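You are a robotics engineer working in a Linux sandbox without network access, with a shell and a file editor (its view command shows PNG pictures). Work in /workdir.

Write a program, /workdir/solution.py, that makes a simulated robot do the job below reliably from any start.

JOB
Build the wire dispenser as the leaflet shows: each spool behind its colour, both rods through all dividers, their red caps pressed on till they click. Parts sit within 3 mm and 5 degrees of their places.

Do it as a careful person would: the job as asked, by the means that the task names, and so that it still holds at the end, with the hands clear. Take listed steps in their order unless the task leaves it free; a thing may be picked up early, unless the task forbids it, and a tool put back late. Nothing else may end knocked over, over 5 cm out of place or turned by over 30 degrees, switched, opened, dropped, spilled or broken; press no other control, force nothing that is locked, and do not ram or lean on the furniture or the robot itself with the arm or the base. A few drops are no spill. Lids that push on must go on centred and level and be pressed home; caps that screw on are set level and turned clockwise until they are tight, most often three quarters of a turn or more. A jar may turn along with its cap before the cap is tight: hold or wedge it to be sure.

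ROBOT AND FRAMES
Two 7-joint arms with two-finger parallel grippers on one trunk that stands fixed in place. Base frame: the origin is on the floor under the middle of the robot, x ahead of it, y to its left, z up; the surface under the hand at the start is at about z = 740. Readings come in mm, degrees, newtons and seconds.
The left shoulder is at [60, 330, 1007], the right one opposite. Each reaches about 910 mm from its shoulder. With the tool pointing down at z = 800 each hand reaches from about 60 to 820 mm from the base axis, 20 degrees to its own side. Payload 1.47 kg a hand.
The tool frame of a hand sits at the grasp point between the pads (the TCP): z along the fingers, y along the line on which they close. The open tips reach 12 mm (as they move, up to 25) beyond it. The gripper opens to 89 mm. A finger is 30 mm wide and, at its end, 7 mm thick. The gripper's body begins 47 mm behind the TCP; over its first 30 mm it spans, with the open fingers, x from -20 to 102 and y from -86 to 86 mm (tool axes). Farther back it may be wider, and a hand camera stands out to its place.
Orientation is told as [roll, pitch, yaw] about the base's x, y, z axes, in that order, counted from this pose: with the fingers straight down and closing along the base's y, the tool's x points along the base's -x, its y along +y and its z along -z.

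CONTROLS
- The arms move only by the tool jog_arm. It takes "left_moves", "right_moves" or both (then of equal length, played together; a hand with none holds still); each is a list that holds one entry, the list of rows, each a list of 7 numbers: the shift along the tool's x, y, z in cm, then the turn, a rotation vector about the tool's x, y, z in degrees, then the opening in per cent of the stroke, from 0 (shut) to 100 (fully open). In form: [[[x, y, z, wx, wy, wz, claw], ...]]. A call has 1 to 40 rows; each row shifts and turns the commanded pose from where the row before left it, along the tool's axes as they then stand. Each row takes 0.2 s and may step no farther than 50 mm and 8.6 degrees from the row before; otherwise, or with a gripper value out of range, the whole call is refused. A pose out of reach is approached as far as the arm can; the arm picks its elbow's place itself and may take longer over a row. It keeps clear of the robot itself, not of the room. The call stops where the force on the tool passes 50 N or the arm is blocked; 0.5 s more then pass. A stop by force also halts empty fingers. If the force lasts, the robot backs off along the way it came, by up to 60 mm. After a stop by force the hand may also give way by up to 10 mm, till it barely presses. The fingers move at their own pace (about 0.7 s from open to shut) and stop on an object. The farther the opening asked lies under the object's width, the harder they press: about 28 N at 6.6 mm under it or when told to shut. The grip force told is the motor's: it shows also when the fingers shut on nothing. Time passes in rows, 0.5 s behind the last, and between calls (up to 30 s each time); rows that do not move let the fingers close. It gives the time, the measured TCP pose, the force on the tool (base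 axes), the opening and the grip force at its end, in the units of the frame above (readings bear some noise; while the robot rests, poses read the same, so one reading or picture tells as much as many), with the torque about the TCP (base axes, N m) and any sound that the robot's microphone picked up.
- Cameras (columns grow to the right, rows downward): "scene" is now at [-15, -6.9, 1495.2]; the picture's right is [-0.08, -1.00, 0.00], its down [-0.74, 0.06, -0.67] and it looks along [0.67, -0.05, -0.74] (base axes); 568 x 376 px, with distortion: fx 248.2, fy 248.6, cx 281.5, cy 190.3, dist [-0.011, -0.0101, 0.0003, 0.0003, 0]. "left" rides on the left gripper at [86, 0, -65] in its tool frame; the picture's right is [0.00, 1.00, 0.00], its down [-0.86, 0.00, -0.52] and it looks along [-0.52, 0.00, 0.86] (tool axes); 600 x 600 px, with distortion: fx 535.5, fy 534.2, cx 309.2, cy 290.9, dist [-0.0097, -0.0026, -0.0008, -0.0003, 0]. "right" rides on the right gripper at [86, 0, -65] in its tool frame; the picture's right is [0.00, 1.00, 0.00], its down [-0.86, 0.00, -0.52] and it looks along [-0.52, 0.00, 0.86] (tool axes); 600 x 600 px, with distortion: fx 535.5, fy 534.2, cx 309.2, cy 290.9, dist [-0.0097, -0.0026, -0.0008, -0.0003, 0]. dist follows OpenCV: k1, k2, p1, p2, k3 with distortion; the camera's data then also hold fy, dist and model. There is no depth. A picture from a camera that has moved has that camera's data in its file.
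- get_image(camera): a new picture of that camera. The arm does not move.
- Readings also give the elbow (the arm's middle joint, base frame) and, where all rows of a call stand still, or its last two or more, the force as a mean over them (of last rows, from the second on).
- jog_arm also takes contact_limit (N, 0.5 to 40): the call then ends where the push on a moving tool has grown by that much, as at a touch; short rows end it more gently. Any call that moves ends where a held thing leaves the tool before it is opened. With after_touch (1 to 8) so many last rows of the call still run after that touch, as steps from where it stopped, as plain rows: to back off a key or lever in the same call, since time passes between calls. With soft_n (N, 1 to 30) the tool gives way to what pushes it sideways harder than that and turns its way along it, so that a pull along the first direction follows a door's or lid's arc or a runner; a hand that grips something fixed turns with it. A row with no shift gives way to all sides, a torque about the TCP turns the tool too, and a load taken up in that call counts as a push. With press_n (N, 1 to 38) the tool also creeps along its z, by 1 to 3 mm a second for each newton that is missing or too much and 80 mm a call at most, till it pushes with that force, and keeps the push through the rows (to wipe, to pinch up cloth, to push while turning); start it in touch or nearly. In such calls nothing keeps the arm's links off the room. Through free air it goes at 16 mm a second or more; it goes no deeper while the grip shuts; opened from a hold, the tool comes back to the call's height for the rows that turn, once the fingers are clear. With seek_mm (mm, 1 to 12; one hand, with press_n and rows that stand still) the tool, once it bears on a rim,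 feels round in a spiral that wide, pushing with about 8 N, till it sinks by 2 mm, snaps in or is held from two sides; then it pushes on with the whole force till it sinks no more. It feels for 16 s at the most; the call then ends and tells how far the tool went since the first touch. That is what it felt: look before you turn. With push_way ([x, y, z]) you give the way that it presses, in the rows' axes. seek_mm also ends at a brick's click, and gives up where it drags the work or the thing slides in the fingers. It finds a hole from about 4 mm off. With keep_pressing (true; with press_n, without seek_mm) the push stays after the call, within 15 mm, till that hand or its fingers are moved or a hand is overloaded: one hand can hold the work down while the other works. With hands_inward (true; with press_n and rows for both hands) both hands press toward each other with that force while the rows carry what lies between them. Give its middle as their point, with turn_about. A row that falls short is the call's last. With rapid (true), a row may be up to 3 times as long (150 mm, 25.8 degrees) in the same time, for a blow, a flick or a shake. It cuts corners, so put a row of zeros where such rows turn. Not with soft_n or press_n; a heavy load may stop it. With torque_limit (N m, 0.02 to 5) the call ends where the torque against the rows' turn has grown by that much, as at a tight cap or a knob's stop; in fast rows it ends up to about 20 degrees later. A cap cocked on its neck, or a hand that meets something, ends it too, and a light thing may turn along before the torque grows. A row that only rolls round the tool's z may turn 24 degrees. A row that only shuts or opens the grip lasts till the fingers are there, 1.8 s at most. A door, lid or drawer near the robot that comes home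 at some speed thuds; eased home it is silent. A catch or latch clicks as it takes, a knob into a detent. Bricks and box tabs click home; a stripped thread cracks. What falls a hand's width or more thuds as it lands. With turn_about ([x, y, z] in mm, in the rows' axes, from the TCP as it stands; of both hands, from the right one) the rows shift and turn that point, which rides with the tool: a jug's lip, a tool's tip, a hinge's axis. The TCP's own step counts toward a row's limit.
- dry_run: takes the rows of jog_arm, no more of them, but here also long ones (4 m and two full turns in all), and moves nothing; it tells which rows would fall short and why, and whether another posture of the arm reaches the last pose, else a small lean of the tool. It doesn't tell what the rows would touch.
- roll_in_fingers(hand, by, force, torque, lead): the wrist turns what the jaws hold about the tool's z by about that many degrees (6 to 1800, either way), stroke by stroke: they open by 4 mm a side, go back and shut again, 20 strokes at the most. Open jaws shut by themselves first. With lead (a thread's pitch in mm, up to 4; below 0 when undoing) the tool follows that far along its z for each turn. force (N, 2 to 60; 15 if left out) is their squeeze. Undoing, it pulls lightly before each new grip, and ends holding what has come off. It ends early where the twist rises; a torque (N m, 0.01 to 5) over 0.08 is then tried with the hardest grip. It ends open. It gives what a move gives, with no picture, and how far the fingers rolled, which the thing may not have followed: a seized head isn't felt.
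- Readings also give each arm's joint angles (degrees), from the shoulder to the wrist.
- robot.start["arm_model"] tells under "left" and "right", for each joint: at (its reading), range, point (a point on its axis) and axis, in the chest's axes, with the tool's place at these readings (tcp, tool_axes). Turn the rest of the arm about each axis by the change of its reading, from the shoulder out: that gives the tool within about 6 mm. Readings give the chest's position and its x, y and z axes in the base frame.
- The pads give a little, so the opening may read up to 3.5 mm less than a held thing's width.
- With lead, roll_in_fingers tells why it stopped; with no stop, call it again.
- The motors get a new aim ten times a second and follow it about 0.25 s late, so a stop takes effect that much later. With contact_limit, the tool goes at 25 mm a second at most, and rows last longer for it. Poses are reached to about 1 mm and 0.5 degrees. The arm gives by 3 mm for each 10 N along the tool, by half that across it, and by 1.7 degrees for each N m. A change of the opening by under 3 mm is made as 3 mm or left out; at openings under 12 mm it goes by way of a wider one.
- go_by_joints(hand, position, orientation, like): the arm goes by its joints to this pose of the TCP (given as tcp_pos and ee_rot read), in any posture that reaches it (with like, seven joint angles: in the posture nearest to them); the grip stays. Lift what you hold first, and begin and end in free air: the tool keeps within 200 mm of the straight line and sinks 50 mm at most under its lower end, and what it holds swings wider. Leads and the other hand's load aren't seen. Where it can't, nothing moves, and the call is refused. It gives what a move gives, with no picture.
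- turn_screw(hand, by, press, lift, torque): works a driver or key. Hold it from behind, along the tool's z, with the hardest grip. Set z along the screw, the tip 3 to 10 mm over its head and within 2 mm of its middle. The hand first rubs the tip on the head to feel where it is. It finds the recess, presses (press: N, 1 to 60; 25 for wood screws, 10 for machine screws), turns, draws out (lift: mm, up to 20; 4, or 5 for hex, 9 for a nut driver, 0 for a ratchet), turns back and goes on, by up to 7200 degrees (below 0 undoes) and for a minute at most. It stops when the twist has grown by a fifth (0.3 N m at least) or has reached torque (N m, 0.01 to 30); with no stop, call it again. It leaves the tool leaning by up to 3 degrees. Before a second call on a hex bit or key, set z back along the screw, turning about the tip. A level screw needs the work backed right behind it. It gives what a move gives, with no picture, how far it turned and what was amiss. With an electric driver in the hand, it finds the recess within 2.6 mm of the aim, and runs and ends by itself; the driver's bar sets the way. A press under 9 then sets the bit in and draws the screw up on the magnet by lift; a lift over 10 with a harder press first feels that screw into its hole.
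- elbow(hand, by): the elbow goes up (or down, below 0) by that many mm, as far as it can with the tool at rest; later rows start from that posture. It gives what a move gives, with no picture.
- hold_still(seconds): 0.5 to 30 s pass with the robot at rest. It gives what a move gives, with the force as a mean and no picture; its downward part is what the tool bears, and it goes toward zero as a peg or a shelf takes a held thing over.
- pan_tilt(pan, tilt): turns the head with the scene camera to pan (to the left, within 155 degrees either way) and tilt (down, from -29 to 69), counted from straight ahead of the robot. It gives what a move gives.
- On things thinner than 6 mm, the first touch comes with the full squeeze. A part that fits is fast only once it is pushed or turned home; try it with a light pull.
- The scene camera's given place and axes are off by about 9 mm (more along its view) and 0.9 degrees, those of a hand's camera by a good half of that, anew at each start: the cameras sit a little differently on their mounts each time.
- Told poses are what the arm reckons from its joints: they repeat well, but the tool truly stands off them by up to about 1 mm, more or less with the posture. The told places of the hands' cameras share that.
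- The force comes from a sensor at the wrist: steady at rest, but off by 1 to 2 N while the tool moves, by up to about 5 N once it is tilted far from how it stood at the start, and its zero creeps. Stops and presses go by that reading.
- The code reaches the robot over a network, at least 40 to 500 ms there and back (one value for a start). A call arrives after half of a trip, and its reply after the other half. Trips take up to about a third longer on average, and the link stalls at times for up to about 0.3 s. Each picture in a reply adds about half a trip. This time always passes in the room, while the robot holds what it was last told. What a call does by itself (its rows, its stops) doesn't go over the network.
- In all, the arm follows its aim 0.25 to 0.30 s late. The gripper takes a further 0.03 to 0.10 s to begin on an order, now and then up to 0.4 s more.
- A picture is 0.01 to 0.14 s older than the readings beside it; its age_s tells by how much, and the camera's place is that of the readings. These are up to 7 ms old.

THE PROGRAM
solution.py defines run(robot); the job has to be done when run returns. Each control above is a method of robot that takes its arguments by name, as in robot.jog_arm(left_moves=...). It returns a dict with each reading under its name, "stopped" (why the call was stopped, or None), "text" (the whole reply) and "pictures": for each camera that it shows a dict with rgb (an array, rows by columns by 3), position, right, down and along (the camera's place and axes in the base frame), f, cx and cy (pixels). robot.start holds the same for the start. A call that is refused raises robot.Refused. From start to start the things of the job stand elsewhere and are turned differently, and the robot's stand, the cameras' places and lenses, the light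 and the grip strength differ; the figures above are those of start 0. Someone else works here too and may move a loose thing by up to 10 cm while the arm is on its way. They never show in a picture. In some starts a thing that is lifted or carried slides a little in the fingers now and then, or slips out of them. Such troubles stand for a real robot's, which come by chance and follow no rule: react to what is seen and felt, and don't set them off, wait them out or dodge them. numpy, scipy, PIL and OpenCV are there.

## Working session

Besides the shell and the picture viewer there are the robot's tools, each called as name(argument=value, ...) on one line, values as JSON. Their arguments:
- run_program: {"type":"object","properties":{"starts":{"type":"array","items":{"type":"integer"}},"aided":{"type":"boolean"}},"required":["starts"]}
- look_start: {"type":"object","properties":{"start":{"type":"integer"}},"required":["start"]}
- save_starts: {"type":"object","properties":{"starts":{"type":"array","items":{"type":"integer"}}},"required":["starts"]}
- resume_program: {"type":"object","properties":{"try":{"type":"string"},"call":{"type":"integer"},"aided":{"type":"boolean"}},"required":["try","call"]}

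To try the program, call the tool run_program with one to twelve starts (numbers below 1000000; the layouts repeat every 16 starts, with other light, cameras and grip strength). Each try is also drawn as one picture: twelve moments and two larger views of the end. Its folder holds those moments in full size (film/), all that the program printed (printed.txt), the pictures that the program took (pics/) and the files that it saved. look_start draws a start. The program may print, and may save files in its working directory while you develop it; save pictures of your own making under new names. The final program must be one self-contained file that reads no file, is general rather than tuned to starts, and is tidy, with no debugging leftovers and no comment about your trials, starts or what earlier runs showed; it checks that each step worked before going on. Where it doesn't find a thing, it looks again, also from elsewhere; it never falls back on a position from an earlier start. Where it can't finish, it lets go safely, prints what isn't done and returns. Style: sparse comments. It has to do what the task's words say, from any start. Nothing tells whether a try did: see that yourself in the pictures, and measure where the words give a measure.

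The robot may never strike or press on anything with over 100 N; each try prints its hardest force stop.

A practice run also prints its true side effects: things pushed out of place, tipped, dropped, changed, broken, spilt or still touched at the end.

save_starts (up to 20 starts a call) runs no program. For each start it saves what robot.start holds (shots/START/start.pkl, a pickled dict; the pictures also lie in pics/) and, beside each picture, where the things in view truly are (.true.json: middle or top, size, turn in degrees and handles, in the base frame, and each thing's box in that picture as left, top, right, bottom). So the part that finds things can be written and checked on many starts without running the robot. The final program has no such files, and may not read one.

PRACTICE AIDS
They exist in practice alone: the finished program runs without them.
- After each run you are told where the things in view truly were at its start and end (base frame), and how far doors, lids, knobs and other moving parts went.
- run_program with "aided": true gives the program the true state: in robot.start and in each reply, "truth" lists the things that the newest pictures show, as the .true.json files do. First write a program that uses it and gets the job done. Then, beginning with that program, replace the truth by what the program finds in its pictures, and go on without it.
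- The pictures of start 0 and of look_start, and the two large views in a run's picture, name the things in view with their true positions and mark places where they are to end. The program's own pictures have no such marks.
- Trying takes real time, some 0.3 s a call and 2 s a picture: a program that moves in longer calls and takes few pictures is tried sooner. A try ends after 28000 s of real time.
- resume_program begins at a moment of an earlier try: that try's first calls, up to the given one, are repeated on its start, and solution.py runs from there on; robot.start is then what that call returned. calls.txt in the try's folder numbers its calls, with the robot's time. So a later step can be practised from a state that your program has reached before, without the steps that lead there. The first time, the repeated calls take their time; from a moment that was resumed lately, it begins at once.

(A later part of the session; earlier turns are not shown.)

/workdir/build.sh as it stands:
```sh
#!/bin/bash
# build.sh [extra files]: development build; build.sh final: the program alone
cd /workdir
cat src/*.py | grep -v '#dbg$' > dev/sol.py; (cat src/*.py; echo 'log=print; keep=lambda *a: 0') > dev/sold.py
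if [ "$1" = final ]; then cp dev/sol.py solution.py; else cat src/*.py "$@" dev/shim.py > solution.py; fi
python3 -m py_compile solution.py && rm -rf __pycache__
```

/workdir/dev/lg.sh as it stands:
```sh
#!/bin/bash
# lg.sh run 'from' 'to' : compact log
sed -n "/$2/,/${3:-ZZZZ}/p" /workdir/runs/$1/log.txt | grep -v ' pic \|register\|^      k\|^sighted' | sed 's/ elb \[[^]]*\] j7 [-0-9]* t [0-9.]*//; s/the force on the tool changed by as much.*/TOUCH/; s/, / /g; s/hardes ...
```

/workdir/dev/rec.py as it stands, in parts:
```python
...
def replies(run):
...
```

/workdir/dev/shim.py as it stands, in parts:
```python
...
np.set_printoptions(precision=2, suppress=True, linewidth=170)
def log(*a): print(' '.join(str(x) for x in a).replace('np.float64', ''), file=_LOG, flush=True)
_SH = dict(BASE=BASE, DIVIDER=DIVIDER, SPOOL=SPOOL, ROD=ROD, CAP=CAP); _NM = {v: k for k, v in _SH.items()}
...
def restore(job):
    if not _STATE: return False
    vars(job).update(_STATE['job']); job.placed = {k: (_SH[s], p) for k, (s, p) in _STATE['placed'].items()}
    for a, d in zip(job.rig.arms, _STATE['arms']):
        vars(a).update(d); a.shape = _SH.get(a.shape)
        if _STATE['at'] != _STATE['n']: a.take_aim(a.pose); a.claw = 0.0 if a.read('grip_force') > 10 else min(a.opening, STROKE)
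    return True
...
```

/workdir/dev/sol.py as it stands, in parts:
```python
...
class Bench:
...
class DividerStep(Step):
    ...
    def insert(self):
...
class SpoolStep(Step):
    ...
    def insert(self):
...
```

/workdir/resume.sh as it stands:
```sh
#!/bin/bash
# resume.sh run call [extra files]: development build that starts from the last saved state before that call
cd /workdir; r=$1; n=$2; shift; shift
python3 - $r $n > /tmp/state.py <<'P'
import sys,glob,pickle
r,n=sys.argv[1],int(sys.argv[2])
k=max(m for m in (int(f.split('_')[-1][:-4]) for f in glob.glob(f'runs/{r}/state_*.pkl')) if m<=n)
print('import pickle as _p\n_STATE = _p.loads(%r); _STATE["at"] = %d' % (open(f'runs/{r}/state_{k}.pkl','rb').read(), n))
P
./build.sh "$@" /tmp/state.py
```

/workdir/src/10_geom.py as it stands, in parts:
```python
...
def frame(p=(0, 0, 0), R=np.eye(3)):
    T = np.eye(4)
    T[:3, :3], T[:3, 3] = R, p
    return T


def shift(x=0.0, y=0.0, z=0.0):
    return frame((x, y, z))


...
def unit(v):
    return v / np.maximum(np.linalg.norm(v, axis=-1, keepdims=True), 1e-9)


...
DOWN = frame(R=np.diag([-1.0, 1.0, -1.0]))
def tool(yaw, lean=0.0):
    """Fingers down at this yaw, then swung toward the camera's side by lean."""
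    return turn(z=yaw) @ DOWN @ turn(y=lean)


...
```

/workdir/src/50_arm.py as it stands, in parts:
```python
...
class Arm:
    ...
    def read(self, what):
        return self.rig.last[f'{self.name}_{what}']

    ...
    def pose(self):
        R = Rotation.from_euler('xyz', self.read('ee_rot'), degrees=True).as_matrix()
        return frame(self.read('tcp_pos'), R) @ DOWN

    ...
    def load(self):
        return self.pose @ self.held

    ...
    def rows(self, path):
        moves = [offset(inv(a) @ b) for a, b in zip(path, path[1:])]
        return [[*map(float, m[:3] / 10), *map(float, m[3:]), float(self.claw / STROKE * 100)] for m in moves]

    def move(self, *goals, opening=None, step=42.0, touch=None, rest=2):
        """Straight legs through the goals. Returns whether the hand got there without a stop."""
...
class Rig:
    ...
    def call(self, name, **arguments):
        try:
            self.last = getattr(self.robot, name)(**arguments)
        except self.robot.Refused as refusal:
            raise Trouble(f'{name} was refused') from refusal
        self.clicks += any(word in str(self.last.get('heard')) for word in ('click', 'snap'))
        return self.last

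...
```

```bash
cd /workdir && cat > dev/x_probe.py <<'E'
def run(robot):
    b = Bench(robot); restore(b); arm = b.right
    p0 = arm.pose
    for dx, dz in ((0, 0), (0, 1), (0, 2), (0, 3), (0, 4), (1.5, 1.5), (-1.5, 1.5), (3, 1.5), (-3, 1.5), (0, -1), (0, 0)):
        arm.move(shift(dx, -2, dz) @ p0, step=2, rest=4); arm.move(shift(dx, 0, dz) @ p0, step=2, rest=4)
        f0, t0 = np.array(arm.read('mean force')), np.array(arm.read('torque'))
        print('probe', dx, dz, arm.read('tcp_pos'), arm.read('ee_rot'))
        for y in (2, 4, 5, 6, 7, 8, 9, 10, 11, 12, 13, 14, 16, 18):
            path, _ = arm.path([shift(dx, y, dz) @ p0], 3); arm.aim = path[-1]
            b.rig.call('jog_arm', right_moves=[arm.rows(path + path[-1:] * 4)])
            f, t = np.array(arm.read('mean force')) - f0, np.array(arm.read('torque')) - t0
            print('  ', y, np.round(arm.pose[:3, 3] - p0[:3, 3], 1), arm.read('ee_rot'), 'F', np.round(f, 2), 'T', np.round(t, 2))
            if f[1] < -3.5: break
        arm.move(shift(dx, -2, dz) @ p0, step=2)
E
./resume.sh 016_start18 473 dev/x_probe.py; sed -n '470,476p' runs/016_start18/calls.txt | cut -c1-150
```

```text
470 679.0 s jog_arm
471 679.0 s get_image
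472 682.0 s jog_arm
473 685.2 s jog_arm
474 687.8 s jog_arm
475 689.4 s jog_arm
476 691.4 s jog_arm
```

resume_program(try="016_start18", call=473)

```text
start 18: the program ran to its end; ended at 986 s after 175 calls; force stops 0; side effects: disp rod is still touched; picture: runs/017_start18/film.png
truly, at the start (base frame, mm): plywood divider middle [698.0, 323.0, 787.0], turned -90.0 degrees; plywood divider middle [698.0, 286.0, 787.0], turned -90.0 degrees; plywood divider middle [698.0, 249.0, 787.0], turned -90.0 degrees; plywood divider middle [698.0, 212.0, 787.0], turned -90.0 degrees; plywood divider middle [698.0, 175.0, 787.0], turned -90.0 degrees; plywood divider middle [698.0, 138.0, 787.0], turned -90.0 degrees; red spool middle [699.0, -410.0, 771.0], turned -180.0 degrees; yellow spool middle [699.0, -260.0, 771.0], turned -180.0 degrees; green spool middle [699.0, -460.0, 771.0], turned -180.0 degrees; blue spool middle [699.0, -310.0, 771.0], turned -180.0 degrees; black spool middle [699.0, -360.0, 771.0], turned -180.0 degrees; locking rod middle [497.0, -355.0, 761.0], turned 0.0 degrees; locking rod middle [539.0, -355.0, 761.0], turned -180.0 degrees; rod cap middle [503.0, 200.0, 758.0], turned -173.0 degrees; rod cap middle [547.0, 200.0, 758.0], turned -173.0 degrees; dispenser base middle [588.0, -70.0, 751.0], turned -90.0 degrees
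truly, at the end (base frame, mm): plywood divider middle [588.0, -158.0, 789.0], turned -90.0 degrees; plywood divider middle [588.0, -122.0, 789.0], turned -90.0 degrees; plywood divider middle [588.0, -87.0, 789.0], turned -90.0 degrees; plywood divider middle [589.0, -52.0, 789.0], turned -90.0 degrees; plywood divider middle [588.0, -17.0, 789.0], turned -90.0 degrees; plywood divider middle [588.0, 18.0, 789.0], turned -90.0 degrees; red spool middle [589.0, 0.0, 792.0], turned 180.0 degrees; yellow spool middle [589.0, -34.0, 792.0], turned -179.0 degrees; green spool middle [589.0, -69.0, 792.0], turned 180.0 degrees; blue spool middle [589.0, -104.0, 792.0], turned -180.0 degrees; black spool middle [588.0, -139.0, 792.0], turned -180.0 degrees; locking rod middle [497.0, -355.0, 761.0], turned 0.0 degrees; locking rod middle [611.0, -273.0, 818.0], turned 180.0 degrees; rod cap middle [503.0, 200.0, 758.0], turned -173.0 degrees; rod cap middle [547.0, 200.0, 758.0], turned -173.0 degrees; dispenser base middle [588.0, -70.0, 751.0], turned -90.0 degrees
0, 0.1, 89.8] F [ 0.51 -0.39 -0.26] T [ 0.08 -0.01 -0.05]
probe 0 -1 [611.4, -289.8, 834.8] [0.0, 0.1, 89.9]
   2 [ 0.5  2.2 -1.3] [-0.1, -0.4, 89.9] F [0.13 0.34 0.04] T [-0.09  0.    0.  ]
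   4 [-0.5  4.4 -1.5] [-0.1, -0.4, 89.9] F [-0.42 -0.41 -0.08] T [ 0.07 -0.07  0.  ]
   5 [-0.2  5.3 -1.6] [0.0, -0.4, 89.9] F [-0.15 -0.09 -0.15] T [-0.01 -0.01  0.  ]
   6 [-0.2  6.2 -0.9] [-0.1, -0.4, 89.9] F [-0.27 -0.03 -0.16] T [ 0.   -0.04  0.01]
   7 [-0.2  7.3 -0.9] [-0.1, -0.4, 89.9] F [-0.32 -0.03 -0.17] T [-0.03 -0.04  0.01]
   8 [ 0.   8.1 -1. ] [-0.1, -0.5, 89.9] F [-0.26 -0.61  0.1 ] T [ 0.06 -0.02  0.01]
   9 [ 0.2  8.8 -0.8] [0.0, -0.5, 89.9] F [-0.42 -1.4   0.33] T [ 0.05 -0.02  0.02]
   10 [ 0. 10. -1.] [-0.1, -0.5, 89.9] F [-0.24 -0.17  0.29] T [ 0.03 -0.03  0.  ]
   11 [ 0.3 11.1 -0.6] [0.0, -0.4, 89.9] F [-0.21 -0.07  0.38] T [ 0.11 -0.03  0.03]
   12 [ 0.3 12.3 -0.5] [0.0, -0.2, 90.0] F [-0.68 -0.39  1.11] T [ 0.11 -0.06  0.03]
   13 [ 0.5 13.1 -0.8] [0.0, -0.4, 90.0] F [-0.45 -0.95  2.  ] T [0.24 0.01 0.03]
   14 [ 0.6 14.2 -0.6] [0.0, -0.3, 90.0] F [-0.42 -0.35  1.37] T [ 0.17 -0.02  0.04]
   16 [ 0.  16.6 -0.6] [0.0, -0.2, 89.9] F [-0.27 -0.27  0.76] T [ 0.1  -0.06  0.  ]
   18 [ 0.2 18.6 -0.4] [0.0, -0.2, 89.9] F [-0.16 -0.25  1.09] T [ 0.09 -0.02  0.  ]
probe 0 0 [611.3, -289.7, 836.2] [0.0, 0.0, 89.9]
   2 [0.  2.5 0.1] [0.0, 0.0, 89.9] F [ 0.4  -0.07  0.56] T [-0.01  0.06  0.  ]
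   4 [0.3 4.3 0. ] [0.0, 0.0, 89.9] F [0.43 0.03 0.18] T [-0.04  0.05 -0.01]
   5 [ 0.5  5.5 -0.2] [0.0, 0.0, 89.9] F [ 0.03 -0.03 -0.02] T [-0.02 -0.01 -0.01]
   6 [ 0.5  6.5 -0.1] [0.0, 0.0, 89.9] F [-0.15 -0.31  0.22] T [ 0.02 -0.03  0.01]
   7 [-0.2  7.6 -0.3] [0.0, -0.1, 89.9] F [ 0.18 -0.29  0.32] T [0.04 0.02 0.01]
   8 [-0.2  8.6 -0.2] [0.0, -0.1, 89.9] F [ 0.22 -0.26  0.36] T [ 0.05  0.02 -0.01]
   9 [ 0.1  9.7 -0.6] [0.0, -0.1, 89.9] F [-0.09 -0.14  0.26] T [ 0.04 -0.03  0.  ]
   10 [ 0.3 10.6 -0.5] [0.0, -0.1, 89.9] F [-0.16 -0.14  0.45] T [ 0.04 -0.05  0.  ]
   11 [ 0.2 11.6 -0.4] [0.0, -0.1, 89.9] F [-0.27 -0.22  0.67] T [ 0.06 -0.05  0.  ]
   12 [ 0.3 12.8 -0.4] [0.0, -0.2, 89.9] F [-0.05  0.12  0.85] T [0.   0.   0.01]
   13 [ 0.5 13.7 -0.5] [0.0, -0.2, 89.9] F [-0.18  0.02  0.85] T [ 0.02 -0.02  0.02]
   14 [ 0.7 14.8 -0.3] [0.0, -0.1, 90.0] F [-0.21 -0.08  0.68] T [0.03 0.   0.03]
   16 [ 0.  16.7 -0.3] [0.0, -0.1, 89.9] F [-0.11 -0.03  0.6 ] T [ 0.03 -0.02  0.  ]
   18 [ 0.3 18.9 -0.5] [0.0, -0.1, 89.9] F [-0.2   0.06  0.28] T [ 0.02 -0.03  0.  ]
```

```bash
cd /workdir && cut -c1-110 runs/017_start18/printed.txt | awk '/probe/ || $1>=7'
```

```text
probe 0 0 [611.3, -289.5, 835.4] [0.0, 0.0, 89.9]
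   7 [0.6 6.8 0. ] [0.0, 0.0, 89.9] F [ 0.06  0.11 -0.08] T [-0.04  0.01  0.01]
   8 [0.6 7.6 0.1] [0.0, 0.2, 89.9] F [-0.29  0.13  0.1 ] T [-0.02  0.02  0.01]
   9 [-0.5  9.2  0.7] [0.0, 0.4, 89.9] F [0.   0.19 0.39] T [ 0.   -0.01  0.01]
   10 [-0.2 10.1  0.7] [0.0, 0.4, 89.9] F [-0.02 -0.14  0.24] T [0.05 0.01 0.  ]
   11 [-0.2 11.2  0.7] [0.0, 0.3, 89.9] F [-0.06 -0.09  0.37] T [ 0.04 -0.01  0.  ]
   12 [ 0.2 12.1  0.5] [0.0, 0.3, 89.9] F [ 0.01 -0.07  0.4 ] T [ 0.04 -0.01  0.  ]
   13 [ 0.2 13.3  0.5] [0.0, 0.3, 89.9] F [-0.16 -0.1   0.65] T [ 0.05 -0.03 -0.01]
   14 [ 0.4 14.4  0.4] [0.0, 0.3, 89.9] F [-0.01 -0.2   0.51] T [ 0.09  0.   -0.01]
   16 [ 0.6 16.3  0.5] [0.0, 0.3, 89.9] F [ 0.54 -0.13  0.37] T [ 0.07  0.08 -0.01]
   18 [-0.1 18.4  0.5] [0.0, 0.3, 89.9] F [ 0.33 -0.01  0.48] T [0.04 0.06 0.  ]
probe 0 1 [611.5, -290.5, 837.2] [0.0, -0.1, 89.9]
   7 [0.2 6.7 0.6] [0.0, -0.1, 89.9] F [ 0.13 -0.46 -0.14] T [0.06 0.03 0.  ]
   8 [-0.5  7.7  1.3] [0.0, 0.0, 89.9] F [ 0.02 -0.11 -0.74] T [-0.04  0.01  0.01]
   9 [-0.4  8.8  1.2] [0.0, 0.0, 89.9] F [ 0.01 -0.04 -0.6 ] T [-0.01 -0.01  0.  ]
   10 [-0.3  9.7  0.9] [0.0, -0.1, 89.9] F [ 0.04 -0.08 -0.07] T [-0.01  0.01  0.  ]
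   11 [-0.2 10.7  0.8] [0.0, -0.1, 89.9] F [-0.08 -0.04  0.14] T [ 0.   -0.01  0.01]
   12 [ 0.2 11.5  0.6] [0.0, -0.1, 89.9] F [ 0.12 -0.41 -0.19] T [0.04 0.01 0.  ]
   13 [ 0.  13.3  0.9] [0.0, -0.1, 89.9] F [-0.03 -0.24 -0.07] T [ 0.03 -0.03  0.  ]
   14 [ 0.1 14.4  0.7] [0.0, -0.1, 89.9] F [-0.1  -0.26  0.06] T [ 0.01 -0.03 -0.01]
   16 [ 0.5 16.2  0.3] [0.0, -0.1, 89.9] F [ 0.39 -0.32 -0.15] T [0.04 0.02 0.  ]
   18 [-0.4 18.2  1.2] [0.0, 0.0, 89.9] F [ 0.06 -0.15 -0.72] T [-0.06  0.02  0.02]
probe 0 2 [611.3, -289.6, 837.4] [0.0, -0.1, 89.9]
   7 [-0.1  6.9  1.9] [0.0, -0.1, 89.9] F [-0.36 -0.06 -0.08] T [ 0.01 -0.05 -0.01]
   8 [0.1 7.7 1.6] [0.0, 0.0, 89.9] F [-0.72 -0.16 -0.2 ] T [-0.05 -0.09  0.  ]
   9 [0.3 8.5 2.1] [0.0, 0.1, 90.0] F [-0.72 -0.48 -0.68] T [-0.12 -0.07  0.02]
   10 [0.5 9.5 1.7] [0.0, 0.1, 89.9] F [-0.74  0.26 -0.59] T [-0.14 -0.12  0.  ]
   11 [-0.3 11.4  1.8] [0.0, 0.2, 90.0] F [-0.72 -0.26 -0.95] T [-0.12 -0.07  0.04]
   12 [-0.1 12.2  1.5] [0.0, 0.0, 89.9] F [-0.41 -0.02 -0.7 ] T [-0.1  -0.05 -0.02]
   13 [ 0.1 13.   1.9] [-0.1, 0.1, 90.0] F [-0.57 -0.27 -0.88] T [-0.07 -0.06  0.01]
   14 [ 0.  14.2  1.7] [0.0, 0.0, 89.9] F [-0.58 -0.22 -0.25] T [-0.05 -0.07  0.02]
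   16 [ 0.2 16.1  1.6] [0.0, 0.0, 89.9] F [-0.33 -0.12 -0.34] T [-0.06 -0.06 -0.01]
   18 [ 0.2 17.9  1.8] [0.0, 0.0, 89.9] F [-0.54 -0.23 -0.71] T [-0.07 -0.07  0.01]
probe 0 3 [611.2, -290.3, 839.4] [0.0, -0.1, 89.9]
   7 [-0.2  7.8  2.7] [0.0, 0.5, 89.9] F [ 0.53 -0.55 -0.05] T [0.04 0.09 0.01]
   8 [-0.2  7.8  2.7] [0.0, 0.5, 89.9] F [ 0.49 -0.5  -0.01] T [0.05 0.09 0.01]
   9 [-0.2  9.3  2.3] [0.0, 0.3, 89.9] F [ 0.13 -0.51 -0.77] T [-0.06  0.02  0.01]
   10 [-0.3 10.1  2.8] [0.0, 0.4, 89.9] F [-0.2  -0.69 -1.55] T [-0.14  0.02  0.03]
   11 [-0.1 10.9  2.4] [0.0, 0.2, 89.9] F [ 0.21 -0.53 -0.92] T [-0.02  0.04  0.  ]
   12 [ 0.  11.8  2.9] [0.0, 0.4, 89.9] F [ 0.29 -0.63 -1.36] T [-0.12  0.08  0.03]
   13 [ 0.3 12.7  2.4] [0.0, 0.2, 89.9] F [-0.03 -0.54 -0.88] T [-0.03  0.    0.  ]
   14 [ 0.2 14.4  2.4] [0.0, 0.2, 89.9] F [-0.07 -0.5  -0.58] T [ 0.   -0.01  0.  ]
   16 [ 0.4 16.2  2.8] [0.0, 0.3, 90.0] F [ 0.04 -0.77 -1.07] T [-0.07  0.07  0.05]
   18 [ 0.5 18.2  2.3] [0.0, 0.2, 90.0] F [-0.07 -0.66 -0.73] T [-0.03  0.06  0.05]
probe 0 4 [611.4, -289.6, 839.7] [0.0, 0.1, 89.9]
   7 [-0.2  6.9  4.4] [0.0, 0.1, 89.9] F [ 0.03 -1.41  0.49] T [0.05 0.03 0.01]
   8 [-0.1  7.9  4.3] [0.0, 0.0, 89.9] F [-0.06 -2.2   0.67] T [0.05 0.03 0.02]
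   9 [0.1 8.3 4.3] [0.0, 0.1, 89.9] F [-0.2  -2.93  0.76] T [0.06 0.03 0.05]
   10 [0.6 8.9 4.3] [0.0, 0.1, 89.9] F [-0.48 -3.96  0.91] T [0.08 0.03 0.07]
probe 1.5 1.5 [612.6, -289.4, 837.1] [0.0, 0.1, 89.9]
   7 [1.5 7.2 1.5] [0.0, 0.1, 89.9] F [-0.42 -0.48 -0.8 ] T [0.07 0.   0.02]
   8 [1.7 8.  1.4] [0.0, 0.1, 90.0] F [-0.62 -0.82 -0.98] T [ 0.05 -0.01  0.06]
   9 [1.5 9.1 1.1] [0.0, 0.1, 90.0] F [-0.98 -1.17 -0.84] T [0.05 0.   0.1 ]
   10 [ 1.5 10.4  1.7] [0.0, 0.1, 90.0] F [-1.   -0.4  -0.61] T [ 0.05 -0.09  0.06]
   11 [ 1.4 11.4  1.4] [0.0, 0.1, 90.0] F [-1.11 -0.47 -0.61] T [ 0.06 -0.07  0.06]
   12 [ 1.5 12.2  1.4] [0.0, 0.1, 90.0] F [-0.88 -0.49 -0.42] T [ 0.08 -0.02  0.07]
   13 [ 1.4 13.2  1.1] [0.0, 0.1, 90.0] F [-0.89 -0.35 -0.51] T [ 0.03 -0.02  0.07]
   14 [ 1.5 14.4  0.8] [0.0, 0.1, 90.0] F [-0.92 -0.27 -0.53] T [ 0.04 -0.05  0.07]
   16 [ 1.6 16.1  1.5] [0.0, 0.1, 90.0] F [-0.73 -0.64 -0.68] T [0.07 0.   0.07]
   18 [ 1.7 18.4  1.3] [0.0, 0.1, 90.0] F [-0.92 -0.33 -0.2 ] T [ 0.06 -0.03  0.07]
probe -1.5 1.5 [609.5, -289.6, 837.9] [0.0, 0.1, 89.9]
   7 [-1.   7.4  1.2] [0.0, 0.1, 89.9] F [ 0.37 -0.1   0.15] T [-0.01  0.03 -0.01]
   8 [-0.9  8.5  1.2] [0.0, 0.1, 89.9] F [ 0.3  -0.38 -0.14] T [ 0.04  0.01 -0.02]
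   9 [-1.8  9.4  1.7] [0.0, 0.1, 89.9] F [ 0.51  0.13 -0.07] T [-0.05  0.05 -0.02]
   10 [-1.8 10.3  1.7] [0.0, 0.1, 89.9] F [ 0.21  0.   -0.01] T [-0.01  0.02  0.  ]
   11 [-1.5 11.3  1.7] [0.0, 0.1, 89.9] F [-0.02  0.3  -0.1 ] T [-0.07 -0.01  0.01]
   12 [-1.4 12.4  1.5] [0.0, 0.1, 89.9] F [-0.16  0.25 -0.2 ] T [-0.04 -0.03  0.  ]
   13 [-1.1 13.4  1.3] [0.0, 0.1, 89.9] F [ 0.03 -0.2   0.03] T [0.02 0.01 0.  ]
   14 [-1.2 14.2  1.2] [0.0, 0.1, 89.9] F [ 0.18 -0.07  0.31] T [0.   0.02 0.  ]
   16 [-1.2 16.1  1.4] [0.0, 0.1, 89.9] F [ 0.24 -0.4   0.03] T [0.04 0.04 0.  ]
   18 [-0.9 18.1  1.3] [0.0, 0.1, 89.9] F [-0.04 -0.06 -0.13] T [-0.01 -0.01  0.  ]
probe 3 1.5 [614.6, -289.8, 836.8] [0.0, 0.1, 89.9]
   7 [3.1 6.6 1.7] [0.0, 0.1, 89.9] F [-0.24 -1.14  0.31] T [ 0.04 -0.01  0.01]
   8 [3.  7.5 1.5] [0.0, 0.0, 89.9] F [-0.34 -2.01  0.48] T [ 0.05 -0.01  0.02]
   9 [3.1 7.8 1.4] [0.0, 0.1, 89.9] F [-0.42 -2.66  0.58] T [ 0.07 -0.02  0.03]
   10 [3.2 8.2 1.5] [0.0, 0.1, 89.9] F [-0.66 -3.76  0.82] T [0.06 0.   0.06]
probe -3 1.5 [607.9, -289.4, 837.7] [0.0, 0.1, 89.9]
   7 [-2.8  7.2  1.1] [0.0, 0.1, 89.8] F [ 0.2  -0.43 -0.33] T [ 0.05 -0.02 -0.03]
   8 [-2.5  7.8  1. ] [0.0, 0.1, 89.8] F [ 0.62 -0.54  0.09] T [ 0.03  0.02 -0.06]
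   9 [-2.8  9.   1.9] [0.0, 0.1, 89.7] F [ 1.04 -1.15 -0.22] T [ 0.05  0.02 -0.1 ]
   10 [-2.5 10.3  1.5] [0.0, 0.1, 89.8] F [ 0.51 -0.24  0.08] T [ 0.05 -0.03 -0.07]
   11 [-2.9 11.   1.4] [0.0, 0.0, 89.7] F [ 0.5  -0.58  0.12] T [ 0.1  -0.07 -0.09]
   12 [-2.7 12.   1.5] [0.0, 0.1, 89.8] F [ 0.25 -0.3   0.2 ] T [ 0.05 -0.06 -0.07]
   13 [-2.4 12.9  1.2] [0.0, 0.1, 89.8] F [ 0.77 -0.5   0.18] T [ 0.1   0.03 -0.06]
   14 [-3.2 14.   1.4] [0.0, 0.0, 89.6] F [ 1.35 -0.79 -0.03] T [ 0.09  0.   -0.14]
   16 [-2.7 16.1  1. ] [0.0, 0.1, 89.8] F [ 0.9  -0.01 -0.03] T [ 0.    0.01 -0.06]
   18 [-2.4 18.   1.8] [0.0, 0.1, 89.8] F [ 0.51 -0.39 -0.26] T [ 0.08 -0.01 -0.05]
probe 0 -1 [611.4, -289.8, 834.8] [0.0, 0.1, 89.9]
   7 [-0.2  7.3 -0.9] [-0.1, -0.4, 89.9] F [-0.32 -0.03 -0.17] T [-0.03 -0.04  0.01]
   8 [ 0.   8.1 -1. ] [-0.1, -0.5, 89.9] F [-0.26 -0.61  0.1 ] T [ 0.06 -0.02  0.01]
   9 [ 0.2  8.8 -0.8] [0.0, -0.5, 89.9] F [-0.42 -1.4   0.33] T [ 0.05 -0.02  0.02]
   10 [ 0. 10. -1.] [-0.1, -0.5, 89.9] F [-0.24 -0.17  0.29] T [ 0.03 -0.03  0.  ]
   11 [ 0.3 11.1 -0.6] [0.0, -0.4, 89.9] F [-0.21 -0.07  0.38] T [ 0.11 -0.03  0.03]
   12 [ 0.3 12.3 -0.5] [0.0, -0.2, 90.0] F [-0.68 -0.39  1.11] T [ 0.11 -0.06  0.03]
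   13 [ 0.5 13.1 -0.8] [0.0, -0.4, 90.0] F [-0.45 -0.95  2.  ] T [0.24 0.01 0.03]
   14 [ 0.6 14.2 -0.6] [0.0, -0.3, 90.0] F [-0.42 -0.35  1.37] T [ 0.17 -0.02  0.04]
   16 [ 0.  16.6 -0.6] [0.0, -0.2, 89.9] F [-0.27 -0.27  0.76] T [ 0.1  -0.06  0.  ]
   18 [ 0.2 18.6 -0.4] [0.0, -0.2, 89.9] F [-0.16 -0.25  1.09] T [ 0.09 -0.02  0.  ]
probe 0 0 [611.3, -289.7, 836.2] [0.0, 0.0, 89.9]
   7 [-0.2  7.6 -0.3] [0.0, -0.1, 89.9] F [ 0.18 -0.29  0.32] T [0.04 0.02 0.01]
   8 [-0.2  8.6 -0.2] [0.0, -0.1, 89.9] F [ 0.22 -0.26  0.36] T [ 0.05  0.02 -0.01]
   9 [ 0.1  9.7 -0.6] [0.0, -0.1, 89.9] F [-0.09 -0.14  0.26] T [ 0.04 -0.03  0.  ]
   10 [ 0.3 10.6 -0.5] [0.0, -0.1, 89.9] F [-0.16 -0.14  0.45] T [ 0.04 -0.05  0.  ]
   11 [ 0.2 11.6 -0.4] [0.0, -0.1, 89.9] F [-0.27 -0.22  0.67] T [ 0.06 -0.05  0.  ]
   12 [ 0.3 12.8 -0.4] [0.0, -0.2, 89.9] F [-0.05  0.12  0.85] T [0.   0.   0.01]
   13 [ 0.5 13.7 -0.5] [0.0, -0.2, 89.9] F [-0.18  0.02  0.85] T [ 0.02 -0.02  0.02]
   14 [ 0.7 14.8 -0.3] [0.0, -0.1, 90.0] F [-0.21 -0.08  0.68] T [0.03 0.   0.03]
   16 [ 0.  16.7 -0.3] [0.0, -0.1, 89.9] F [-0.11 -0.03  0.6 ] T [ 0.03 -0.02  0.  ]
   18 [ 0.3 18.9 -0.5] [0.0, -0.1, 89.9] F [-0.2   0.06  0.28] T [ 0.02 -0.03  0.  ]
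```

```bash
cd /workdir && cat > dev/jl.py <<'E'
import pickle,sys,numpy as np
f=open(f'/workdir/runs/{sys.argv[1]}/replies.pkl','rb'); L=[]
while True:
    try: L.append(pickle.load(f))
    except EOFError: break
h=sys.argv[2]
for i in range(int(sys.argv[3]),min(int(sys.argv[4]),len(L))):
    n,kw,r=L[i]
    if h+'_moves' in kw or kw.get('hand')==h: print(i,n[:5],np.round(r[h+'_tcp_pos']).astype(int),np.round(r[h+'_ee_rot']).astype(int),np.round(r[h+'_joint angles']).astype(int),[l[:90] for l in r['text'].split('\n') if 'reach' in l or 'stopped' in l])
E
python3 dev/jl.py 016_start26 right 325 420; W=160 dev/lg.sh 016_start26 '== the black spool' | grep -v '^  #' | head -20; grep -n 'survey\|hold \|set down\|landed\|!!' runs/016_start2[26]/log.txt | cut -c1-200 | head -30
```

```text
326 jog_a [586 -70 897] [  0   6 180] [ 29  22  -2 101  -3  52  29] []
329 jog_a [586 -70 893] [  0   6 179] [ 28  22  -2 102  -2  51  29] []
330 jog_a [586 -70 878] [  0   6 179] [ 28  24  -2 102  -2  49  29] []
331 jog_a [586 -70 856] [  0   6 179] [ 30  25  -4 104  -1  46  28] []
332 jog_a [586 -70 856] [  0   6 179] [ 30  25  -4 104  -1  46  28] []
333 jog_a [582 -70 900] [  0   6 179] [ 31  21  -4 102  -1  51  28] []
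336 jog_a [609 -70 925] [  0   3 180] [29 27 -4 89  0 62 25] []
338 jog_a [510 -70 900] [   0   51 -180] [ 50   2 -16 137 -99  26 124] []
340 jog_a [ 658 -279  915] [  0  26 180] [ 11  14  -6 120  -2  20   7] []
341 jog_a [ 679 -310  917] [   0   23 -180] [  7  18  -6 111   1  28   1] []
343 jog_a [ 697 -310  854] [  0   6 180] [ 6 34 -5 90  3 50  0] []
345 jog_a [ 696 -310  848] [   0    6 -180] [ 5 35 -4 90  3 49  0] []
346 jog_a [ 697 -310  809] [   0    6 -180] [ 5 38 -4 92  3 44 -1] []
347 jog_a [ 697 -310  809] [   0    6 -180] [ 5 38 -4 92  3 44 -1] []
348 jog_a [ 697 -310  827] [   0    6 -180] [ 5 37 -4 91  3 47  0] []
349 jog_a [ 697 -310  919] [   0    6 -180] [ 5 30 -4 85  3 59  0] []
350 jog_a [ 586 -105  918] [   0    6 -180] [ 23  18   1 104  -3  53  25] []
354 jog_a [ 588 -106  911] [  0   6 180] [ 23  19   1 104  -3  52  26] []
357 jog_a [ 587 -106  897] [  0   6 180] [ 23  19   1 105  -3  50  26] []
360 jog_a [ 587 -105  893] [  0   6 180] [ 23  20   1 105  -4  49  26] []
361 jog_a [ 587 -104  878] [  0   6 180] [ 23  21   1 106  -4  47  26] []
362 jog_a [ 586 -105  856] [  0   6 180] [ 23  23   1 108  -4  44  27] []
363 jog_a [ 586 -105  856] [  0   6 180] [ 23  23   1 108  -4  44  27] []
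364 jog_a [ 581 -105  900] [  0   6 180] [ 23  18   1 106  -4  50  26] []
367 jog_a [ 609 -105  925] [  0   3 180] [22 24  1 94 -2 60 24] []
369 jog_a [ 509 -105  900] [   0   51 -180] [  36   -1   -6  140 -106   23  126] []
371 go_by [ 509 -105  900] [   0   51 -180] [  36   -1   -6  140 -106   23  126] []
372 go_by [ 509 -105  900] [   0   51 -180] [  36   -1   -6  140 -106   23  126] []
373 go_by [ 509 -105  900] [   0   51 -180] [   6   -1   23  140 -106   23  127] []
374 jog_a [ 614 -259  910] [   0   36 -132] [ -31   34   34   90 -165  -39  117] []
375 go_by [ 614 -259  910] [   0   36 -133] [ -20   31   15   91 -147  -42  103] []
376 go_by [ 614 -259  910] [   0   36 -133] [  -5   30   -5   93 -132  -46   92] []
377 jog_a [ 658 -322  914] [   0   30 -113] [  -8   64  -12   33 -140  -81   94] ['right hand out of reach, approached as far as the arm can: row 3 (row 3: the arm is stretc']
378 jog_a [ 620 -352 1027] [   0   31 -165] [  11   23  -30   80 -148  -54  138] []
379 jog_a [ 609 -361 1059] [   0   31 -180] [  22   20  -38   80 -157  -54  160] []
381 jog_a [ 679 -360  916] [   0   23 -180] [  15   49  -41   62 -140  -58  154] []
383 go_by [ 679 -360  917] [   0   23 -180] [  13   48  -38   62 -143  -57  156] []
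384 go_by [ 678 -361  917] [   0   23 -180] [  13   48  -38   62 -143  -57  156] []
385 jog_a [ 686 -360  889] [  0  16 180] [   5   67  -40   30 -140  -74  166] ['right hand out of reach, approached as far as the arm can: row 2 (row 2: the arm is stretc']
386 go_by [ 686 -360  889] [   0   16 -180] [   5   67  -40   30 -140  -74  166] []
387 jog_a [ 621 -266 1059] [  0  31 180] [  46   32  -65   76 -142  -60  163] []
389 go_by [ 621 -266 1060] [  0  31 180] [  40   28  -52   74 -153  -57  169] []
390 jog_a [ 678 -361  917] [   0   23 -180] [  18   50  -49   64 -132  -60  150] []
392 jog_a [ 686 -360  889] [   0   16 -180] [   6   68  -51   30 -130  -77  163] ['right hand out of reach, approached as far as the arm can: row 2 (row 2: the arm is stretc']
393 go_by [ 686 -360  889] [   0   15 -180] [   5   70  -50   26 -131  -78  165] []
394 jog_a [ 620 -461 1058] [   0   31 -180] [  12   31  -51   71 -136  -64  139] []
396 go_by [ 621 -461 1059] [   0   31 -180] [   6   28  -40   70 -144  -61  144] []
397 jog_a [ 678 -358  915] [  0  23 175] [  16   48  -40   62 -144  -57  162] []
399 go_by [ 678 -359  915] [  0  23 175] [  19   51  -50   63 -134  -59  158] []
400 jog_a [ 686 -359  888] [  0  16 178] [   8   66  -50   35 -132  -74  164] ['right hand out of reach, approached as far as the arm can: row 2 (row 2: the arm is stretc']
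401 go_by [ 686 -359  888] [  0  16 178] [  13   72  -74   37 -108  -80  159] []
402 jog_a [ 456 -287 1020] [  0  28 180] [  93   44 -121  124 -123  -64  132] []
403 jog_a [ 390 -266 1059] [  0  31 180] [ 106   54 -138  132 -125  -71  133] []
405 go_by [ 391 -265 1059] [  0  31 180] [  92   65 -138  133 -116  -84  124] []
406 jog_a [ 390 -461 1059] [   0   31 -180] [  76   32 -136  126 -127  -70  102] []
408 jog_a [ 525 -232 1058] [   0   31 -180] [  78   53 -113  105 -113  -74  141] []
409 jog_a [ 613  -83 1057] [   0   31 -180] [  55   69 -113   55  -92  -90  175] ['right hand out of reach, approached as far as the arm can: row 5 (row 5: joint 7 at its en']
410 go_by [ 612  -83 1057] [   0   31 -180] [  55   70 -113   55  -92  -89  175] []
411 go_by [ 613  -83 1058] [   0   31 -180] [  55   69 -113   55  -92  -89  175] []
412 jog_a [ 608 -361 1059] [   0   31 -180] [  44   52  -98   86 -105  -78  131] []
414 go_by [ 609 -361 1059] [  0  31 180] [  43   36  -81   84 -124  -65  140] []
415 go_by [ 608 -360 1059] [  0  31 180] [  35   26  -60   81 -143  -58  151] []
416 go_by [ 609 -361 1059] [   0   31 -180] [  20   20  -35   79 -159  -54  162] []
417 jog_a [ 678 -360  917] [   0   23 -180] [  15   48  -41   63 -139  -58  154] []
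419 go_by [ 678 -361  917] [   0   23 -180] [  17   50  -47   63 -134  -59  151] []
== the black spool call 370
  elbow right 185 -> 11 7 [ -23.   -1.   53.  140. -106.   22.  127.]
  elbow right 157 -> 19 5 [  -7.   30.   -3.   93. -134.  -45.   93.]
  ! the right hand did not get where it was sent
  near [ 698.72 -360.12  768.79   -0.16   -0.      0.03] 0.96
  elbow right 54 -> 34 4 [   1.   44.  -10.   60. -169.  -54.  170.]
  ! the right hand did not get where it was sent
  elbow right 23 -> 12 1 [   7.   67.  -49.   31. -132.  -75.  163.]
  elbow right 17 -> 4 2 [  39.   27.  -49.   74. -155.  -57.  171.]
  near [ 698.72 -360.17  768.58   -0.52   -0.      0.01] 0.96
  elbow right 34 -> 35 2 [  23.   56.  -64.   65. -118.  -65.  144.]
  ! the right hand did not get where it was sent
  elbow right 2 -> -15 1 [   4.   68.  -43.   27. -138.  -76.  166.]
  elbow right 6 -> -8 2 [   3.   28.  -34.   70. -148.  -60.  146.]
  near [ 698.95 -360.19  768.5    -0.39    0.      0.15] 0.96
  elbow right 57 -> 33 1 [  19.   50.  -47.   63. -137.  -58.  159.]
  ! the right hand did not get where it was sent
  elbow right 211 -> 79 3 [  13.   72.  -74.   38. -108.  -80.  158.]
  elbow right 93 -> 94 1 [  88.   50. -122.  125. -117.  -69.  128.]
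  elbow right 100 -> 96 2 [  93.   64. -138.  133. -116.  -83.  124.]
runs/016_start26/log.txt:101:  !! Slipped('a part slipped out of the left hand')
runs/016_start26/log.txt:288:  !! Slipped('a part slipped out of the left hand')
runs/016_start26/log.txt:627:  !! Trouble('the right hand did not get where it was sent')
runs/016_start26/log.txt:686:  !! Trouble('the right hand did not get where it was sent')
runs/016_start26/log.txt:748:  !! Trouble('the right hand did not get where it was sent')
```

```bash
cd /workdir && cat > dev/jw.py <<'E'
import pickle,sys,numpy as np
for run in sys.argv[1:]:
    f=open(f'/workdir/runs/{run}/replies.pkl','rb'); L=[]
    while True:
        try: L.append(pickle.load(f))
        except EOFError: break
    print(run, len(L))
    for i,(n,kw,r) in enumerate(L):
        for h in ('left','right'):
            if (h+'_moves' in kw or kw.get('hand')==h):
                j=r[h+'_joint angles']
                if j[5]<19 or abs(j[4])>50: print(' ',i,h[0],n[:5],np.round(r[h+'_tcp_pos']).astype(int),np.round(r[h+'_ee_rot']).astype(int),np.round(j).astype(int))
E
python3 dev/jw.py 016_start20 016_start22; python3 - <<'E'
import pickle
s=pickle.load(open('/workdir/shots/2/start.pkl','rb'))
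for k,v in s['arm_model']['right'].items(): print(k,v)
E
```

```text
016_start20 619
  44 r jog_a [526  43 913] [  0  40 160] [ 48  20   2 108 -53  49 104]
  45 r jog_a [500  35 902] [  0  49 180] [ 49  12  -2 124 -81  34 115]
  65 l jog_a [526  22 911] [   0   40 -160] [ 60  12 -18 120 -52  40 102]
  66 l jog_a [500  30 901] [  0  49 180] [ 61   5 -22 133 -87  27 117]
  107 l jog_a [548 174 913] [  32   27 -164] [ 34  -1 -14 139  75  11 -42]
  143 l jog_a [548 139 914] [  32   27 -164] [ 38   1 -12 137  75   8 -39]
  174 l jog_a [548 104 914] [  32   27 -164] [ 38   4  -8 135  74   6 -34]
  205 l jog_a [548  70 912] [  32   27 -165] [ 33   6   2 132  72   2 -29]
  237 l jog_a [549  35 914] [  32   27 -164] [ 23   9  15 132  55  -2 -11]
  269 l jog_a [549   0 914] [  32   27 -164] [ 23  12  14 132  19  -5  24]
  306 r jog_a [510 100 902] [  0  51 180] [ 61  21 -10 113 -75  36 114]
  337 r jog_a [510  65 900] [   0   51 -180] [ 62  17 -14 119 -80  33 116]
  339 r jog_a [ 608 -183  910] [   0   35 -180] [ 29   8 -15 131 -36   9  48]
  374 r jog_a [510  30 900] [  0  51 180] [ 62  13 -17 124 -84  31 119]
  405 r jog_a [510  -5 900] [   0   51 -180] [ 56   9 -14 129 -89  30 120]
  441 r jog_a [510 -39 901] [  0  51 180] [ 48   5 -10 133 -94  28 122]
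  446 r jog_a [ 484 -254  872] [-27  21  80] [ 30  -4 -10 144 -55  39 159]
  483 r jog_a [ 440 -254  871] [-27  21  80] [ 20 -12   3 152 -53  39 160]
  522 l jog_a [515 299 853] [  0  26 180] [-10  -2  12 152 -12   4  15]
  524 l jog_a [515 298 880] [   0   26 -180] [ -7  -7  11 151  -4   9   8]
  571 l jog_a [472 298 852] [  0  26 180] [  5  -9  -4 160 -21   3  21]
  573 l jog_a [472 298 879] [  0  26 180] [  9 -15  -7 160 -16   9  18]
016_start22 634
  40 r jog_a [530  35 912] [  0  40 160] [ 41  20   8 109 -56  50 105]
  41 r jog_a [505  26 902] [   0   49 -180] [ 41  12   5 125 -84  34 116]
  61 l jog_a [526  22 911] [   0   40 -161] [ 68  13 -26 121 -51  39 100]
  62 l jog_a [500  30 901] [   0   49 -180] [ 69   6 -30 134 -88  27 119]
  99 l jog_a [550 175 914] [  32   27 -165] [ -2  -1  22 138  75  13 -43]
  129 l jog_a [550 140 914] [  32   27 -164] [ -1   1  26 137  76   8 -40]
  160 l jog_a [551 104 914] [  32   27 -165] [ -1   4  32 135  70   4 -31]
  198 l jog_a [550  70 913] [  32   27 -164] [ 11   7  24 133  66   0 -24]
  230 l jog_a [550  35 913] [  32   27 -164] [ -1  10  36 135  29  -5  11]
  264 l jog_a [550   0 914] [  32   27 -164] [ 30  12  10 130  37  -4   8]
  266 l go_by [549   1 914] [  32   27 -164] [ 23  12  15 132  26  -4  18]
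  301 r jog_a [510  98 901] [   0   51 -180] [ 65  21 -14 113 -75  35 113]
  332 r jog_a [510  64 900] [   0   51 -180] [ 64  17 -17 119 -79  32 116]
  334 r jog_a [ 608 -183  910] [  0  35 180] [ 31   8 -18 131 -36   9  48]
  364 r jog_a [510  30 901] [   0   51 -180] [ 64  13 -19 124 -84  30 118]
  395 r jog_a [510  -5 901] [   0   51 -180] [ 59   9 -18 129 -89  29 120]
  426 r jog_a [510 -39 901] [   0   51 -180] [ 50   5 -12 133 -94  28 122]
  431 r jog_a [ 483 -254  873] [-27  21  80] [ 33  -5 -12 144 -55  39 159]
  468 r jog_a [ 440 -255  872] [-27  21  80] [ 23 -12   0 152 -54  39 161]
  506 l jog_a [517 300 853] [   0   26 -180] [  3  -1  -1 152 -12   4  14]
  508 l jog_a [517 300 880] [   0   26 -180] [  4  -6  -1 151  -8   9  11]
  553 l jog_a [474 299 853] [  0  26 180] [-10  -9  16 160   2   4   4]
  555 l jog_a [474 300 880] [  0  26 180] [ -7 -15  13 159   4   9   2]
  556 l go_by [475 300 880] [  0  26 180] [  9 -14  -6 159 -15  10  16]
at [78.43, -35.07, -45.6, 122.76, -24.37, 83.94, -138.78]
range [[-175.0, 175.0], [-116.0, 118.0], [-175.0, 175.0], [-3.0, 181.0], [-175.0, 175.0], [-95.0, 178.0], [-175.0, 175.0]]
point [[60.0, -330.0, 0.0], [60.0, -330.0, 0.0], [26.2, -494.9, 239.8], [69.0, -473.0, 260.9], [351.7, -267.6, 295.2], [351.7, -267.6, 295.2], [408.9, -217.4, 198.3]]
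axis [[0.0, 0.0, 1.0], [-0.9797, 0.2005, 0.0], [-0.1152, -0.563, 0.8184], [-0.5681, 0.7132, 0.4106], [0.7476, 0.6558, -0.1048], [-0.6594, 0.7518, 0.0003], [0.0004, 0.0007, -1.0]]
slides [False, False, False, False, False, False, False]
tcp [409.0, -217.3, 48.5]
tool_axes [[-1.0, -0.0007, -0.0004], [-0.0007, 1.0, 0.0007], [0.0004, 0.0007, -1.0]]
```

```bash
cd /workdir && cat > dev/t26.py <<'E'
import pickle,sys,numpy as np
sys.path.insert(0,'/workdir/dev'); from sol import *
def bend(pose, S):
    axis = pose[:3, 2]
    way = pose[:3, 3] - 247 * axis - S
    wrist = way - 76 * unit(way - axis * (way @ axis))
    length = np.linalg.norm(wrist)
    pitch = np.radians(13) - np.arcsin(wrist[2] / length) + np.arccos(min(1,(length ** 2 + 351 ** 2 - 298 ** 2) / (702 * length)))
    return -np.sin(pitch) * (axis @ unit(wrist * (1, 1, 0))) - np.cos(pitch) * axis[2], length
f=open(f'/workdir/runs/016_start22/replies.pkl','rb'); L=[]
while True:
    try: L.append(pickle.load(f))
    except EOFError: break
rows=[]
for i,(n,kw,r) in enumerate(L):
    for h,s in (('left',1),('right',-1)):
        if h+'_moves' in kw:
            j=np.radians(r[h+'_joint angles']); P=frame(r[h+'_tcp_pos'],Rotation.from_euler('xyz',r[h+'_ee_rot'],degrees=True).as_matrix())@DOWN
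            b,l=bend(P,np.array([60,330*s,1007.]))
            rows.append((b,np.sin(j[5])*np.cos(j[4])))
            if b<0.33: print(i,h[0],np.round(r[h+'_tcp_pos']).astype(int),np.round(r[h+'_ee_rot']).astype(int),np.round(np.degrees(j)).astype(int),round(b,2),round(rows[-1][1],2))
rows=np.array(rows); print(np.std(rows[:,0]-rows[:,1]),np.mean(rows[:,0]-rows[:,1]))
S=np.array([60,330,1007.])
for y in (330,100,-100):
  for z in (780,840,940):
    print(y,z,[[round(bend(shift(x,y,z)@tool(180,l),S)[0],2) for l in (0,10,30)] for x in (360,430,500,600,700)])
E
python3 dev/t26.py | sed 's/np.float64//g'
```

```text
41 r [505  26 902] [   0   49 -180] [ 41  12   5 125 -84  34 116] -0.05 0.06
62 l [500  30 901] [   0   49 -180] [ 69   6 -30 134 -88  27 119] -0.14 0.01
99 l [550 175 914] [  32   27 -165] [ -2  -1  22 138  75  13 -43] -0.06 0.06
129 l [550 140 914] [  32   27 -164] [ -1   1  26 137  76   8 -40] -0.09 0.04
160 l [551 104 914] [  32   27 -165] [ -1   4  32 135  70   4 -31] -0.09 0.02
198 l [550  70 913] [  32   27 -164] [ 11   7  24 133  66   0 -24] -0.1 0.0
230 l [550  35 913] [  32   27 -164] [ -1  10  36 135  29  -5  11] -0.1 -0.07
264 l [550   0 914] [  32   27 -164] [ 30  12  10 130  37  -4   8] -0.09 -0.05
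301 r [510  98 901] [   0   51 -180] [ 65  21 -14 113 -75  35 113] 0.03 0.15
332 r [510  64 900] [   0   51 -180] [ 64  17 -17 119 -79  32 116] -0.02 0.1
334 r [ 608 -183  910] [  0  35 180] [ 31   8 -18 131 -36   9  48] 0.09 0.13
364 r [510  30 901] [   0   51 -180] [ 64  13 -19 124 -84  30 118] -0.08 0.05
395 r [510  -5 901] [   0   51 -180] [ 59   9 -18 129 -89  29 120] -0.14 0.01
426 r [510 -39 901] [   0   51 -180] [ 50   5 -12 133 -94  28 122] -0.19 -0.03
506 l [517 300 853] [   0   26 -180] [  3  -1  -1 152 -12   4  14] 0.06 0.06
508 l [517 300 880] [   0   26 -180] [  4  -6  -1 151  -8   9  11] 0.16 0.16
553 l [474 299 853] [  0  26 180] [-10  -9  16 160   2   4   4] 0.06 0.06
555 l [474 300 880] [  0  26 180] [ -7 -15  13 159   4   9   2] 0.15 0.16
0.021668152614979896 -0.0034499276513205207
330 780 [[(0.42), (0.17), (-0.54)], [(0.45), (0.2), (-0.45)], [(0.51), (0.26), (-0.35)], [(0.64), (0.4), (-0.2)], [(0.79), (0.56), (-0.01)]]
330 840 [[(0.64), (0.47), (-0.03)], [(0.63), (0.42), (-0.14)], [(0.65), (0.44), (-0.13)], [(0.74), (0.53), (-0.03)], [(0.86), (0.66), (0.12)]]
330 940 [[(0.88), (0.79), (0.56)], [(0.85), (0.72), (0.35)], [(0.84), (0.7), (0.26)], [(0.88), (0.73), (0.26)], [(0.95), (0.82), (0.35)]]
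100 780 [[(0.46), (0.26), (-0.16)], [(0.51), (0.3), (-0.17)], [(0.58), (0.36), (-0.14)], [(0.7), (0.49), (-0.03)], [(0.86), (0.66), (0.13)]]
100 840 [[(0.63), (0.47), (0.09)], [(0.65), (0.47), (0.04)], [(0.7), (0.51), (0.04)], [(0.79), (0.6), (0.11)], [(0.91), (0.74), (0.24)]]
100 940 [[(0.84), (0.74), (0.46)], [(0.84), (0.72), (0.38)], [(0.86), (0.73), (0.34)], [(0.91), (0.78), (0.36)], [(0.99), (0.87), (0.45)]]
-100 780 [[(0.62), (0.48), (0.21)], [(0.68), (0.53), (0.19)], [(0.75), (0.59), (0.21)], [(0.88), (0.71), (0.3)], [(0.98), (0.93), (0.46)]]
-100 840 [[(0.72), (0.61), (0.34)], [(0.77), (0.64), (0.32)], [(0.82), (0.68), (0.32)], [(0.93), (0.79), (0.39)], [(0.99), (0.96), (0.54)]]
-100 940 [[(0.87), (0.79), (0.55)], [(0.9), (0.8), (0.52)], [(0.93), (0.83), (0.52)], [(1.0), (0.91), (0.57)], [(1.0), (0.99), (0.69)]]
```

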